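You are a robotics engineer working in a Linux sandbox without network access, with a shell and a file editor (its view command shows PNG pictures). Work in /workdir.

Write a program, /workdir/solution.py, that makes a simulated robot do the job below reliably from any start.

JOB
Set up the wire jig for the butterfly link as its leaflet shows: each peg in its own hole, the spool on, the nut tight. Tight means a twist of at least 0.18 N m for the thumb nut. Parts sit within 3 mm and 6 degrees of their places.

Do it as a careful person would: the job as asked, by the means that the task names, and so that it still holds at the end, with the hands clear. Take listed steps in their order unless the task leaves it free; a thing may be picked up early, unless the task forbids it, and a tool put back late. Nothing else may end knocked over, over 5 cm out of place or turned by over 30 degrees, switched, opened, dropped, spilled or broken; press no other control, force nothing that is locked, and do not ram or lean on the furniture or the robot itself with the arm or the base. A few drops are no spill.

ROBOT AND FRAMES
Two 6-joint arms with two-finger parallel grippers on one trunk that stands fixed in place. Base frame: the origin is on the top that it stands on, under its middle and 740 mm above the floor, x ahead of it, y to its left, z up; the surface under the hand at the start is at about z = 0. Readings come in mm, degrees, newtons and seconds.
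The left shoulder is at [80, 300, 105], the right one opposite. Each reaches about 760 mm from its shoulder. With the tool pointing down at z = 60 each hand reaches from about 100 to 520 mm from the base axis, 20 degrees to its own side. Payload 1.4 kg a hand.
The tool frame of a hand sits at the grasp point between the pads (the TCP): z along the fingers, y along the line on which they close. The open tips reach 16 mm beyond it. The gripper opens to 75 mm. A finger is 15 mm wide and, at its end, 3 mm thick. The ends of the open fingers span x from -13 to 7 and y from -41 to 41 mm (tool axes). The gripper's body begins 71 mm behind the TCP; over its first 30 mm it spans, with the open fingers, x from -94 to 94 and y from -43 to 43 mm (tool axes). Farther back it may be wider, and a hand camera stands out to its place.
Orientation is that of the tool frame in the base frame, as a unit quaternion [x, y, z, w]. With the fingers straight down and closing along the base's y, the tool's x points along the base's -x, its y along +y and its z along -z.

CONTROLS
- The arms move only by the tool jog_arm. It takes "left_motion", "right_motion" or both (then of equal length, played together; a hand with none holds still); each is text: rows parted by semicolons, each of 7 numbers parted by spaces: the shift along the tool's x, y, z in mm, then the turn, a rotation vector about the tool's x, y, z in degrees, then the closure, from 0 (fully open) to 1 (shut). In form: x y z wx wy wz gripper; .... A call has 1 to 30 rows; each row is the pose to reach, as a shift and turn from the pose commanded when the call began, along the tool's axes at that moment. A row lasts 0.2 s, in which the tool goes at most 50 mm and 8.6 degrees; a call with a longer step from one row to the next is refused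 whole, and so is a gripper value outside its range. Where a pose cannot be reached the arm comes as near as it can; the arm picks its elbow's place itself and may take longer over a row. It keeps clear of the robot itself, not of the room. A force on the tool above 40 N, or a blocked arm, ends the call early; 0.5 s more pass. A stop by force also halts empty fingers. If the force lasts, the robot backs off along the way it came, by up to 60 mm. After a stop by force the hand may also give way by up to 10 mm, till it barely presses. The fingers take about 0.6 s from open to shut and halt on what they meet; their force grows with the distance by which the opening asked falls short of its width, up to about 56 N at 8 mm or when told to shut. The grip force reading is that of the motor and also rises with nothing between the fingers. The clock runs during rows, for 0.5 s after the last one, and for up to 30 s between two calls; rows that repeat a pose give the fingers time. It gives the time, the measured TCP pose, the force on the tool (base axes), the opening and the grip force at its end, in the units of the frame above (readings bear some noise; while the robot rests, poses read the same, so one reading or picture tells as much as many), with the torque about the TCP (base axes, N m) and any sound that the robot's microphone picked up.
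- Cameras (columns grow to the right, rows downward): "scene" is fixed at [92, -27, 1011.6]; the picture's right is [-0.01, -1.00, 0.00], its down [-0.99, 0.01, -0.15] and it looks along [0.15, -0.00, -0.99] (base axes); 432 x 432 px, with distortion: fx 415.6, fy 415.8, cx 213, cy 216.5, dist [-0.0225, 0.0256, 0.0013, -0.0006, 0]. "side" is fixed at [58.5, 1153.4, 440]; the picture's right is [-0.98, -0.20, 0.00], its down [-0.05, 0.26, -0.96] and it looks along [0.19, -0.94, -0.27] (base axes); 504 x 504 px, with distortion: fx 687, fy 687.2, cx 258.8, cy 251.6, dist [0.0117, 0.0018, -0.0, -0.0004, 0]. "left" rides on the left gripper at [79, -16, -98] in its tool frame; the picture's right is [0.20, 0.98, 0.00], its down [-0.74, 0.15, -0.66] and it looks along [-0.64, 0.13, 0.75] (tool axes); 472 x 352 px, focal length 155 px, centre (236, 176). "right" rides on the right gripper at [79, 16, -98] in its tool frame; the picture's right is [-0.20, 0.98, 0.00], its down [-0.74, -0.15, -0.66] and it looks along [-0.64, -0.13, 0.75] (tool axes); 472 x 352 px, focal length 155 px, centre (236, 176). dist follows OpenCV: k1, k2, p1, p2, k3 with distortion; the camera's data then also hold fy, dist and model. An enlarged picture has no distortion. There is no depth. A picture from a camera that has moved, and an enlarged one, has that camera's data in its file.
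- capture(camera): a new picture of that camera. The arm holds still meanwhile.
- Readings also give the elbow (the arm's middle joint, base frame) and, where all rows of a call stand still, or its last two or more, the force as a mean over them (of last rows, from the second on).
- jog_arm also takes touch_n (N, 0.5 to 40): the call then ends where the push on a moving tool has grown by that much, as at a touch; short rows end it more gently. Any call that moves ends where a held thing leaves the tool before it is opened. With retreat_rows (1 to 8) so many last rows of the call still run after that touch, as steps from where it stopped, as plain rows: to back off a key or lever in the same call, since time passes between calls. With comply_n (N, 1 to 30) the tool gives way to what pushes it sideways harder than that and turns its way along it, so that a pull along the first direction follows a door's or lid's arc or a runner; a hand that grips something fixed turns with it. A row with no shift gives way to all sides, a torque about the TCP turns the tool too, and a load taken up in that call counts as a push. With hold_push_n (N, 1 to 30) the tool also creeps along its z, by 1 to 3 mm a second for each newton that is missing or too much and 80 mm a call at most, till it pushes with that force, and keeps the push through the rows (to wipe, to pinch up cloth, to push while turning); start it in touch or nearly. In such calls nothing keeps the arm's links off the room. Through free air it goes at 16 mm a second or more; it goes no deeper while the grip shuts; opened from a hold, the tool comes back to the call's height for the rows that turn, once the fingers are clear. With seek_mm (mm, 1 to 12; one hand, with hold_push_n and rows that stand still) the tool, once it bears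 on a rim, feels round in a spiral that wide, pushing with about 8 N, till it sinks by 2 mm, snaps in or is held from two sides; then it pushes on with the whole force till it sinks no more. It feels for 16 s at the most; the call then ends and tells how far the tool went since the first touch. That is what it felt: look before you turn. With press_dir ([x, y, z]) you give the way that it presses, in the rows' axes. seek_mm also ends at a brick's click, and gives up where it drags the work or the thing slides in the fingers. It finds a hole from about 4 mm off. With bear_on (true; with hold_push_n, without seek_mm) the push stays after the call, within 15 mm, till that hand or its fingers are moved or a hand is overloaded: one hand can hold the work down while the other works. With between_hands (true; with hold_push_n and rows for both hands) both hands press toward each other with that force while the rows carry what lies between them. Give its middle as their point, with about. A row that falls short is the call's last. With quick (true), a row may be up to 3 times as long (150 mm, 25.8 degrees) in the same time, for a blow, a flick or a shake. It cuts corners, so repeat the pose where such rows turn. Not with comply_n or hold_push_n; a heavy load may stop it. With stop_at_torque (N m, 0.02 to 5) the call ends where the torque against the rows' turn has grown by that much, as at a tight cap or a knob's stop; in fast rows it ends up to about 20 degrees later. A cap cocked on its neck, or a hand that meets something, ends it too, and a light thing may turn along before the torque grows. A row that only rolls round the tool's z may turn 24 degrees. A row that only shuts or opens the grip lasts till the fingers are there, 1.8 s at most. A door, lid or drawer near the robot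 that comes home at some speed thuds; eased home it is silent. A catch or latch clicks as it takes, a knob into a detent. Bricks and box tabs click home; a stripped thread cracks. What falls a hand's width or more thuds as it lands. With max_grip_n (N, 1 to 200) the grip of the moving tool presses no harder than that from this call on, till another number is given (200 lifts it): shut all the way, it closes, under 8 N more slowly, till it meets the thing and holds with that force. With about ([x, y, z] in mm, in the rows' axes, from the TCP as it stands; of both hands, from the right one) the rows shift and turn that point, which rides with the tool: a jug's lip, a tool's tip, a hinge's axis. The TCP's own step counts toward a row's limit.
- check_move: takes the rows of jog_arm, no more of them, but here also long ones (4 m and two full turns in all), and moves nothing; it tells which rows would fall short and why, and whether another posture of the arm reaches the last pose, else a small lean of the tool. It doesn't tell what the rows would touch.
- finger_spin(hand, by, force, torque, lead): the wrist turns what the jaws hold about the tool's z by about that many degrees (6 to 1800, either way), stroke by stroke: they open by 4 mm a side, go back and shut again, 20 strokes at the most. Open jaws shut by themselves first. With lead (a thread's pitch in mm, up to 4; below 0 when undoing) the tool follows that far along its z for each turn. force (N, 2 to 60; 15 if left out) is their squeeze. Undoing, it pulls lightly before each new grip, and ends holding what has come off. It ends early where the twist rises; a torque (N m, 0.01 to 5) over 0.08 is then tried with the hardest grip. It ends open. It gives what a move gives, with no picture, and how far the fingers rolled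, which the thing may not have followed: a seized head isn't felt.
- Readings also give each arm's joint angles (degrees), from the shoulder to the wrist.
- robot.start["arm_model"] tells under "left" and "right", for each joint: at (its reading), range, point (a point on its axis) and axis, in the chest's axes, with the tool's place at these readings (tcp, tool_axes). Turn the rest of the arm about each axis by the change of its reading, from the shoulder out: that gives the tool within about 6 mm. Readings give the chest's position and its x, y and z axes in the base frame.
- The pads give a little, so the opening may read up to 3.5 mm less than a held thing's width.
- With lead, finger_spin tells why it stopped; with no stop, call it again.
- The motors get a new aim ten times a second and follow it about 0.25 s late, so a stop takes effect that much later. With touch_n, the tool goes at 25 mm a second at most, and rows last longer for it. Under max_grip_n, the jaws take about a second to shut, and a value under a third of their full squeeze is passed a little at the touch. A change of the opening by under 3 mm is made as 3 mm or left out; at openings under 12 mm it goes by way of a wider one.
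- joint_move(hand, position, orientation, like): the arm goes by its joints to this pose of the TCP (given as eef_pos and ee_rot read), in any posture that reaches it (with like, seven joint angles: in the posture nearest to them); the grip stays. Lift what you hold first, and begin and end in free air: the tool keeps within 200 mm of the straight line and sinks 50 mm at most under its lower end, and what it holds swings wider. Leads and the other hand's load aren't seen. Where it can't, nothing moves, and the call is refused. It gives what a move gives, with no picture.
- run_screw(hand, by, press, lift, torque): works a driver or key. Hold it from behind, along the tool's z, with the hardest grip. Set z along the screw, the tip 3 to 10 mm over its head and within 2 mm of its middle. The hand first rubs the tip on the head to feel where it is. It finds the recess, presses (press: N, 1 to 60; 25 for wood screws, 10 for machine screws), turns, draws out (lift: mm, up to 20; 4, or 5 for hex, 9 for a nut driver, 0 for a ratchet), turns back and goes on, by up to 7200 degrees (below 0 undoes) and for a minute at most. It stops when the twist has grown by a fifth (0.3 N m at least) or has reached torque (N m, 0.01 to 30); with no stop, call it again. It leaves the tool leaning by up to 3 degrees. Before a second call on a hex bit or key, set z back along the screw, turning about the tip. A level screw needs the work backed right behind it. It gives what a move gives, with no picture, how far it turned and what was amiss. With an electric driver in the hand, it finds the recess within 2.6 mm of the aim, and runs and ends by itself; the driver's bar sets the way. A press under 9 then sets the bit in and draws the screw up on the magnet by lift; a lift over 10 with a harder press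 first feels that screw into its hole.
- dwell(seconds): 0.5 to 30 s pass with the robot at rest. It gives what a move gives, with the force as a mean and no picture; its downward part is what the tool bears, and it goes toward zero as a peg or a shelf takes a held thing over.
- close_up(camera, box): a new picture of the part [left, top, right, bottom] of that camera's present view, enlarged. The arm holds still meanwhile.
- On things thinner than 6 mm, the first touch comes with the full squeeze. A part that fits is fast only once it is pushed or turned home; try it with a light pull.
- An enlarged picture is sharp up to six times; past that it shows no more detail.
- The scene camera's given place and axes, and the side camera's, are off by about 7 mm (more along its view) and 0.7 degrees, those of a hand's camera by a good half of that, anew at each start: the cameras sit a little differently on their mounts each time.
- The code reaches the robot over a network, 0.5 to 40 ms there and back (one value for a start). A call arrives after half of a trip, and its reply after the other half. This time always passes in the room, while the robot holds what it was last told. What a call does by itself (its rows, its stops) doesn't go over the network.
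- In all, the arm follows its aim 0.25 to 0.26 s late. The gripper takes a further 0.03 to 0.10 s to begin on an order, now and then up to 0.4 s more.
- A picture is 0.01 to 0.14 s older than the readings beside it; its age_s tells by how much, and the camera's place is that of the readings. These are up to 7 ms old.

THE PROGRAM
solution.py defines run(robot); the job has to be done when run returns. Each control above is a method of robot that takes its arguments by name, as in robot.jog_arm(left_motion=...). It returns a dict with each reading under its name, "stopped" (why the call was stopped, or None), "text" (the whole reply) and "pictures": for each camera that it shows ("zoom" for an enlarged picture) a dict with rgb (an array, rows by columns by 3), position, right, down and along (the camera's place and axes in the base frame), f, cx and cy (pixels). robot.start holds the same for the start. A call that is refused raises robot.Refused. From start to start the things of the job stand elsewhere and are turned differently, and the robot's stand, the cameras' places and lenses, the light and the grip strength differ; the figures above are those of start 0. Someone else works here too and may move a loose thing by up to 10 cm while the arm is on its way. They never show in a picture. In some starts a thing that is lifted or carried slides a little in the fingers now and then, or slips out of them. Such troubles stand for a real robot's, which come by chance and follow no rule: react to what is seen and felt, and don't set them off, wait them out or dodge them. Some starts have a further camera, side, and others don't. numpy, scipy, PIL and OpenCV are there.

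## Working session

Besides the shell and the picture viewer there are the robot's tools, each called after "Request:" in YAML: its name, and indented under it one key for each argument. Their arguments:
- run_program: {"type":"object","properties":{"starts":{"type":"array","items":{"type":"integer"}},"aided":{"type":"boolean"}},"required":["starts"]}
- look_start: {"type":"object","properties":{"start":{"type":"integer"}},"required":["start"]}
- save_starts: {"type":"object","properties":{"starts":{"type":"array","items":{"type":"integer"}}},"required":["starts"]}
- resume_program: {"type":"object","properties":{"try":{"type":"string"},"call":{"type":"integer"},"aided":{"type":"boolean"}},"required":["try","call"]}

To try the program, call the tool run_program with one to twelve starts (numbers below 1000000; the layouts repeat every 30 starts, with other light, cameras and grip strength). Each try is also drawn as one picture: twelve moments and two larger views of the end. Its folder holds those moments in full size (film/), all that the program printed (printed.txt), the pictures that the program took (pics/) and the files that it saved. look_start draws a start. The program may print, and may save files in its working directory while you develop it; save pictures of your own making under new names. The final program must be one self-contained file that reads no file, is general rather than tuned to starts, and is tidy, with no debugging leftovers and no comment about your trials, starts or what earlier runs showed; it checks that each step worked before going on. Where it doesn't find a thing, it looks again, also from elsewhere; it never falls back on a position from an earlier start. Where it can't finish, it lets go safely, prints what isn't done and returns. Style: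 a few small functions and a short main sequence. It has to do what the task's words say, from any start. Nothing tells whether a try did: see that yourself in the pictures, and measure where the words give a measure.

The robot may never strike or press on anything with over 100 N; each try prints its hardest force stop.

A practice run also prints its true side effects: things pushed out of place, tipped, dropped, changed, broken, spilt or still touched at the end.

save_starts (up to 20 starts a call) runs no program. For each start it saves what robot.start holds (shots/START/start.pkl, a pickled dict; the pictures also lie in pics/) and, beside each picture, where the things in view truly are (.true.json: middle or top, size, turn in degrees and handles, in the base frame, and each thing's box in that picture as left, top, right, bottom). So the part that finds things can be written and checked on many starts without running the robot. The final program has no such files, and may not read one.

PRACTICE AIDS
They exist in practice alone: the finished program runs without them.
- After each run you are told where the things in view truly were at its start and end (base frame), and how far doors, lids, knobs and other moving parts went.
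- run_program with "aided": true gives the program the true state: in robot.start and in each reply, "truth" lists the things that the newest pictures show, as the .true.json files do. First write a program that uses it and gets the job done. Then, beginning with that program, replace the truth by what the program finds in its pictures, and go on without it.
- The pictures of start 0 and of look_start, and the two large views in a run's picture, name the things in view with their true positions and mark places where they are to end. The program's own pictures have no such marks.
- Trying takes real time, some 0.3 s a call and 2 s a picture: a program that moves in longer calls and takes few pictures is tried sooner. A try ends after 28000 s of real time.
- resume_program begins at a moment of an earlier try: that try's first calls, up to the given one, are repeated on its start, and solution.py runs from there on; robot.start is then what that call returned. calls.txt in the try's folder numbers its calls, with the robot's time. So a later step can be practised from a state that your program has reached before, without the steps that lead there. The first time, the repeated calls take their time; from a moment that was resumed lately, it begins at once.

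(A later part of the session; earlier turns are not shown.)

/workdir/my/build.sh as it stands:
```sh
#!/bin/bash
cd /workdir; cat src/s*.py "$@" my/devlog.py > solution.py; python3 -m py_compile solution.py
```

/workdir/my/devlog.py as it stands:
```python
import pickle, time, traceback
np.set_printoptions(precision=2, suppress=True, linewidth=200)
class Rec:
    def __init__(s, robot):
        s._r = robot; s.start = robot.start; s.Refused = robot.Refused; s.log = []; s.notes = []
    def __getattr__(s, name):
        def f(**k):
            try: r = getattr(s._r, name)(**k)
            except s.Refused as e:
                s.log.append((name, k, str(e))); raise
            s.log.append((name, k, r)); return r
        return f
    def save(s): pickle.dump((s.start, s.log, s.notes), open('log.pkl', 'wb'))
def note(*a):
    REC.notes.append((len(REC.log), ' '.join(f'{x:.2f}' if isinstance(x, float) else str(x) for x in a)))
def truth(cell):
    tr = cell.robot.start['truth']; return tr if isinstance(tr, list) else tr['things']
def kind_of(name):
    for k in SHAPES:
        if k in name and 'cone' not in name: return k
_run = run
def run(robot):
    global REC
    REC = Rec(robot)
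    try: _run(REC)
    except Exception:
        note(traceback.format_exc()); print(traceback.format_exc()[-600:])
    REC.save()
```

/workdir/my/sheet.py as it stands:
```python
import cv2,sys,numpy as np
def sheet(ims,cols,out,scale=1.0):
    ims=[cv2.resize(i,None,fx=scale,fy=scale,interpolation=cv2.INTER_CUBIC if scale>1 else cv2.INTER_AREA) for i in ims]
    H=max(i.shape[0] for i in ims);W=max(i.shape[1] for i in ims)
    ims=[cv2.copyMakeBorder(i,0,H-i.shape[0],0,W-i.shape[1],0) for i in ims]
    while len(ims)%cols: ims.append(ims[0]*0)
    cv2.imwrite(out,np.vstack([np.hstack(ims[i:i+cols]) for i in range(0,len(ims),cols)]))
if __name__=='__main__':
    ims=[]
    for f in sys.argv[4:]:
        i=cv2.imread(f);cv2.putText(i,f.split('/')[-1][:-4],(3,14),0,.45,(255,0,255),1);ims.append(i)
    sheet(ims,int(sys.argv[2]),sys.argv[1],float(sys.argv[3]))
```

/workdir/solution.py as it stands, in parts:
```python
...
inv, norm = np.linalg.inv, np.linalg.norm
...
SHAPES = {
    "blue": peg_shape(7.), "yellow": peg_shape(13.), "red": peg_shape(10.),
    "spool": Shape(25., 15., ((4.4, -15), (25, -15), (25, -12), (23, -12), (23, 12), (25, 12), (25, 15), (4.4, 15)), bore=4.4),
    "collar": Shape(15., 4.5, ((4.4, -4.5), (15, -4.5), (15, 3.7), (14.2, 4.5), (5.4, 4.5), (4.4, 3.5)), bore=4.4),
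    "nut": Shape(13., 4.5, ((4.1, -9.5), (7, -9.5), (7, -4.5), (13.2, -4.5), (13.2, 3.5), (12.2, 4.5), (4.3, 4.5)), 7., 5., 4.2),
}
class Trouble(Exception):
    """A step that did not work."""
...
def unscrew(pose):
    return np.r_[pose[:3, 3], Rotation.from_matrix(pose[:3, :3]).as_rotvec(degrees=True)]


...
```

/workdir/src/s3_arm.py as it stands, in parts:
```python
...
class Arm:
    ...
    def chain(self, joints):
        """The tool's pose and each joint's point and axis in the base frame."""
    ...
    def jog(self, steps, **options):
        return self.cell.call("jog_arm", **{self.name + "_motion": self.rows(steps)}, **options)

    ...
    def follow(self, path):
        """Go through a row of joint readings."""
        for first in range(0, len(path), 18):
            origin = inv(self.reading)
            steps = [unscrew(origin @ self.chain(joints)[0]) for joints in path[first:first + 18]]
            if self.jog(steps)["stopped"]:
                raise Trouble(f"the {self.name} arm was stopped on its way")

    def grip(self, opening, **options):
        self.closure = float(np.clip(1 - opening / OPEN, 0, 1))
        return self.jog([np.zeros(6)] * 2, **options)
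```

Request:
run_program:
  starts: [4,13]
  aided: true

```text
start 4: the program ran to its end; ended at 32 s after 25 calls; force stops 0; side effects: none; picture: runs/008_start4/film.png
truly, at the start (base frame, mm): small blue peg middle [248.0, -244.0, 15.0], turned 172.0 degrees; small blue peg middle [256.0, -166.0, 25.0], turned 123.0 degrees; small blue peg middle [366.0, -14.0, 25.0], turned 24.0 degrees; small blue peg middle [126.0, -71.0, 15.0], turned -1.0 degrees; medium red peg middle [404.0, -44.0, 25.0], turned 51.0 degrees; medium red peg middle [509.0, -86.0, 25.0], turned 17.0 degrees; large yellow peg middle [293.0, -282.0, 15.0], turned 107.0 degrees; large yellow peg middle [260.0, 148.0, 25.0], turned -121.0 degrees; copper wire spool middle [228.0, 221.0, 25.0], turned -16.0 degrees; brake collar middle [140.0, 244.0, 13.0], turned 153.0 degrees; thumb nut middle [65.0, 112.0, 17.0], turned -27.0 degrees; short brown ring cone middle [309.0, 451.0, 28.0], turned -50.0 degrees; wire jig leaflet middle [485.0, 171.0, 133.0], turned -50.0 degrees; tall brown ring cone middle [303.0, 505.0, 40.0], turned -50.0 degrees; teal t-shirt middle [612.0, -412.0, 36.0], its own corners (two of the hem, then the upper outer ends) [[666.0, -470.0, 5.0], [614.0, -419.0, 5.0], [656.0, -311.0, 5.0], [588.0, -503.0, 5.0]], the middle of its top edge [576.0, -333.0, 9.0], 20% lying open; white basket middle [621.0, -408.0, 43.0], turned 40.0 degrees
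truly, at the end (base frame, mm): small blue peg middle [248.0, -244.0, 15.0], turned 172.0 degrees; small blue peg middle [256.0, -166.0, 25.0], turned 123.0 degrees; small blue peg middle [366.0, -14.0, 25.0], turned 24.0 degrees; small blue peg middle [126.0, -71.0, 15.0], turned -1.0 degrees; medium red peg middle [404.0, -44.0, 25.0], turned 51.0 degrees; medium red peg middle [509.0, -86.0, 25.0], turned 17.0 degrees; large yellow peg middle [293.0, -282.0, 15.0], turned 107.0 degrees; large yellow peg middle [260.0, 148.0, 25.0], turned -121.0 degrees; copper wire spool middle [228.0, 221.0, 25.0], turned -16.0 degrees; brake collar middle [140.0, 244.0, 13.0], turned 153.0 degrees; thumb nut middle [65.0, 112.0, 17.0], turned -27.0 degrees; short brown ring cone middle [309.0, 451.0, 28.0], turned -50.0 degrees; tall brown ring cone middle [303.0, 505.0, 40.0], turned -50.0 degrees; wire jig leaflet middle [485.0, 171.0, 133.0], turned -50.0 degrees
on.py", line 555, in travel
    arm.follow(best[1])
    ~~~~~~~~~~^^^^^^^^^
  File "solution.py", line 460, in follow
    if self.jog(steps)["stopped"]:
       ~~~~~~~~^^^^^^^
  File "solution.py", line 432, in jog
    return self.cell.call("jog_arm", **{self.name + "_motion": self.rows(steps)}, **options)
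           ~~~~~~~~~~~~~~^^^^^^^^^^^^^^^^^^^^^^^^^^^^^^^^^^^^^^^^^^^^^^^^^^^^^^^^^^^^^^^^^^^
  File "solution.py", line 587, in call
    raise Trouble(f"{control} was refused: {refusal}") from refusal
<run_path>.Trouble: jog_arm was refused: row 1 steps farther than a row can; nothing moved

start 13: the program ran to its end; ended at 30 s after 25 calls; force stops 0; side effects: none; picture: runs/008_start13/film.png
truly, at the start (base frame, mm): small blue peg middle [320.0, -246.0, 15.0], turned -76.0 degrees; small blue peg middle [275.0, -76.0, 18.0], turned -32.0 degrees; small blue peg middle [401.0, 87.0, 25.0], turned -60.0 degrees; small blue peg middle [234.0, -63.0, 25.0], turned 123.0 degrees; medium red peg middle [381.0, -14.0, 25.0], turned 76.0 degrees; medium red peg middle [394.0, -227.0, 10.0], turned -8.0 degrees; large yellow peg middle [282.0, -257.0, 15.0], turned -28.0 degrees; large yellow peg middle [472.0, 181.0, 25.0], turned -48.0 degrees; copper wire spool middle [348.0, 218.0, 25.0], turned 176.0 degrees; brake collar middle [335.0, 323.0, 9.0], turned 177.0 degrees; thumb nut middle [195.0, 211.0, 17.0], turned -33.0 degrees; teal t-shirt middle [407.0, -490.0, 36.0], its own corners (two of the hem, then the upper outer ends) [[421.0, -568.0, 5.0], [405.0, -497.0, 5.0], [500.0, -430.0, 5.0], [337.0, -553.0, 5.0]], the middle of its top edge [421.0, -404.0, 9.0], 20% lying open; white basket middle [417.0, -492.0, 43.0], turned 6.0 degrees; short brown ring cone middle [629.0, 397.0, 28.0], turned -84.0 degrees; wire jig middle [300.0, 51.0, 46.0], turned -84.0 degrees; wire jig leaflet middle [619.0, 79.0, 133.0], turned -84.0 degrees
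truly, at the end (base frame, mm): small blue peg middle [320.0, -246.0, 15.0], turned -76.0 degrees; small blue peg middle [275.0, -76.0, 18.0], turned -32.0 degrees; small blue peg middle [401.0, 87.0, 25.0], turned -60.0 degrees; small blue peg middle [234.0, -63.0, 25.0], turned 123.0 degrees; medium red peg middle [381.0, -14.0, 25.0], turned 76.0 degrees; medium red peg middle [394.0, -227.0, 10.0], turned -8.0 degrees; large yellow peg middle [282.0, -257.0, 15.0], turned -28.0 degrees; large yellow peg middle [472.0, 181.0, 25.0], turned -48.0 degrees; copper wire spool middle [348.0, 218.0, 25.0], turned 176.0 degrees; brake collar middle [335.0, 323.0, 9.0], turned 177.0 degrees; thumb nut middle [195.0, 211.0, 17.0], turned -33.0 degrees; teal t-shirt middle [407.0, -490.0, 36.0], its own corners (two of the hem, then the upper outer ends) [[421.0, -568.0, 5.0], [405.0, -497.0, 5.0], [500.0, -430.0, 5.0], [337.0, -553.0, 5.0]], the middle of its top edge [421.0, -404.0, 9.0], 20% lying open; white basket middle [417.0, -492.0, 43.0], turned 6.0 degrees; wire jig middle [300.0, 51.0, 46.0], turned -84.0 degrees
on.py", line 555, in travel
    arm.follow(best[1])
    ~~~~~~~~~~^^^^^^^^^
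  File "solution.py", line 460, in follow
    if self.jog(steps)["stopped"]:
       ~~~~~~~~^^^^^^^
  File "solution.py", line 432, in jog
    return self.cell.call("jog_arm", **{self.name + "_motion": self.rows(steps)}, **options)
           ~~~~~~~~~~~~~~^^^^^^^^^^^^^^^^^^^^^^^^^^^^^^^^^^^^^^^^^^^^^^^^^^^^^^^^^^^^^^^^^^^
  File "solution.py", line 587, in call
    raise Trouble(f"{control} was refused: {refusal}") from refusal
<run_path>.Trouble: jog_arm was refused: row 1 steps farther than a row can; nothing moved
```

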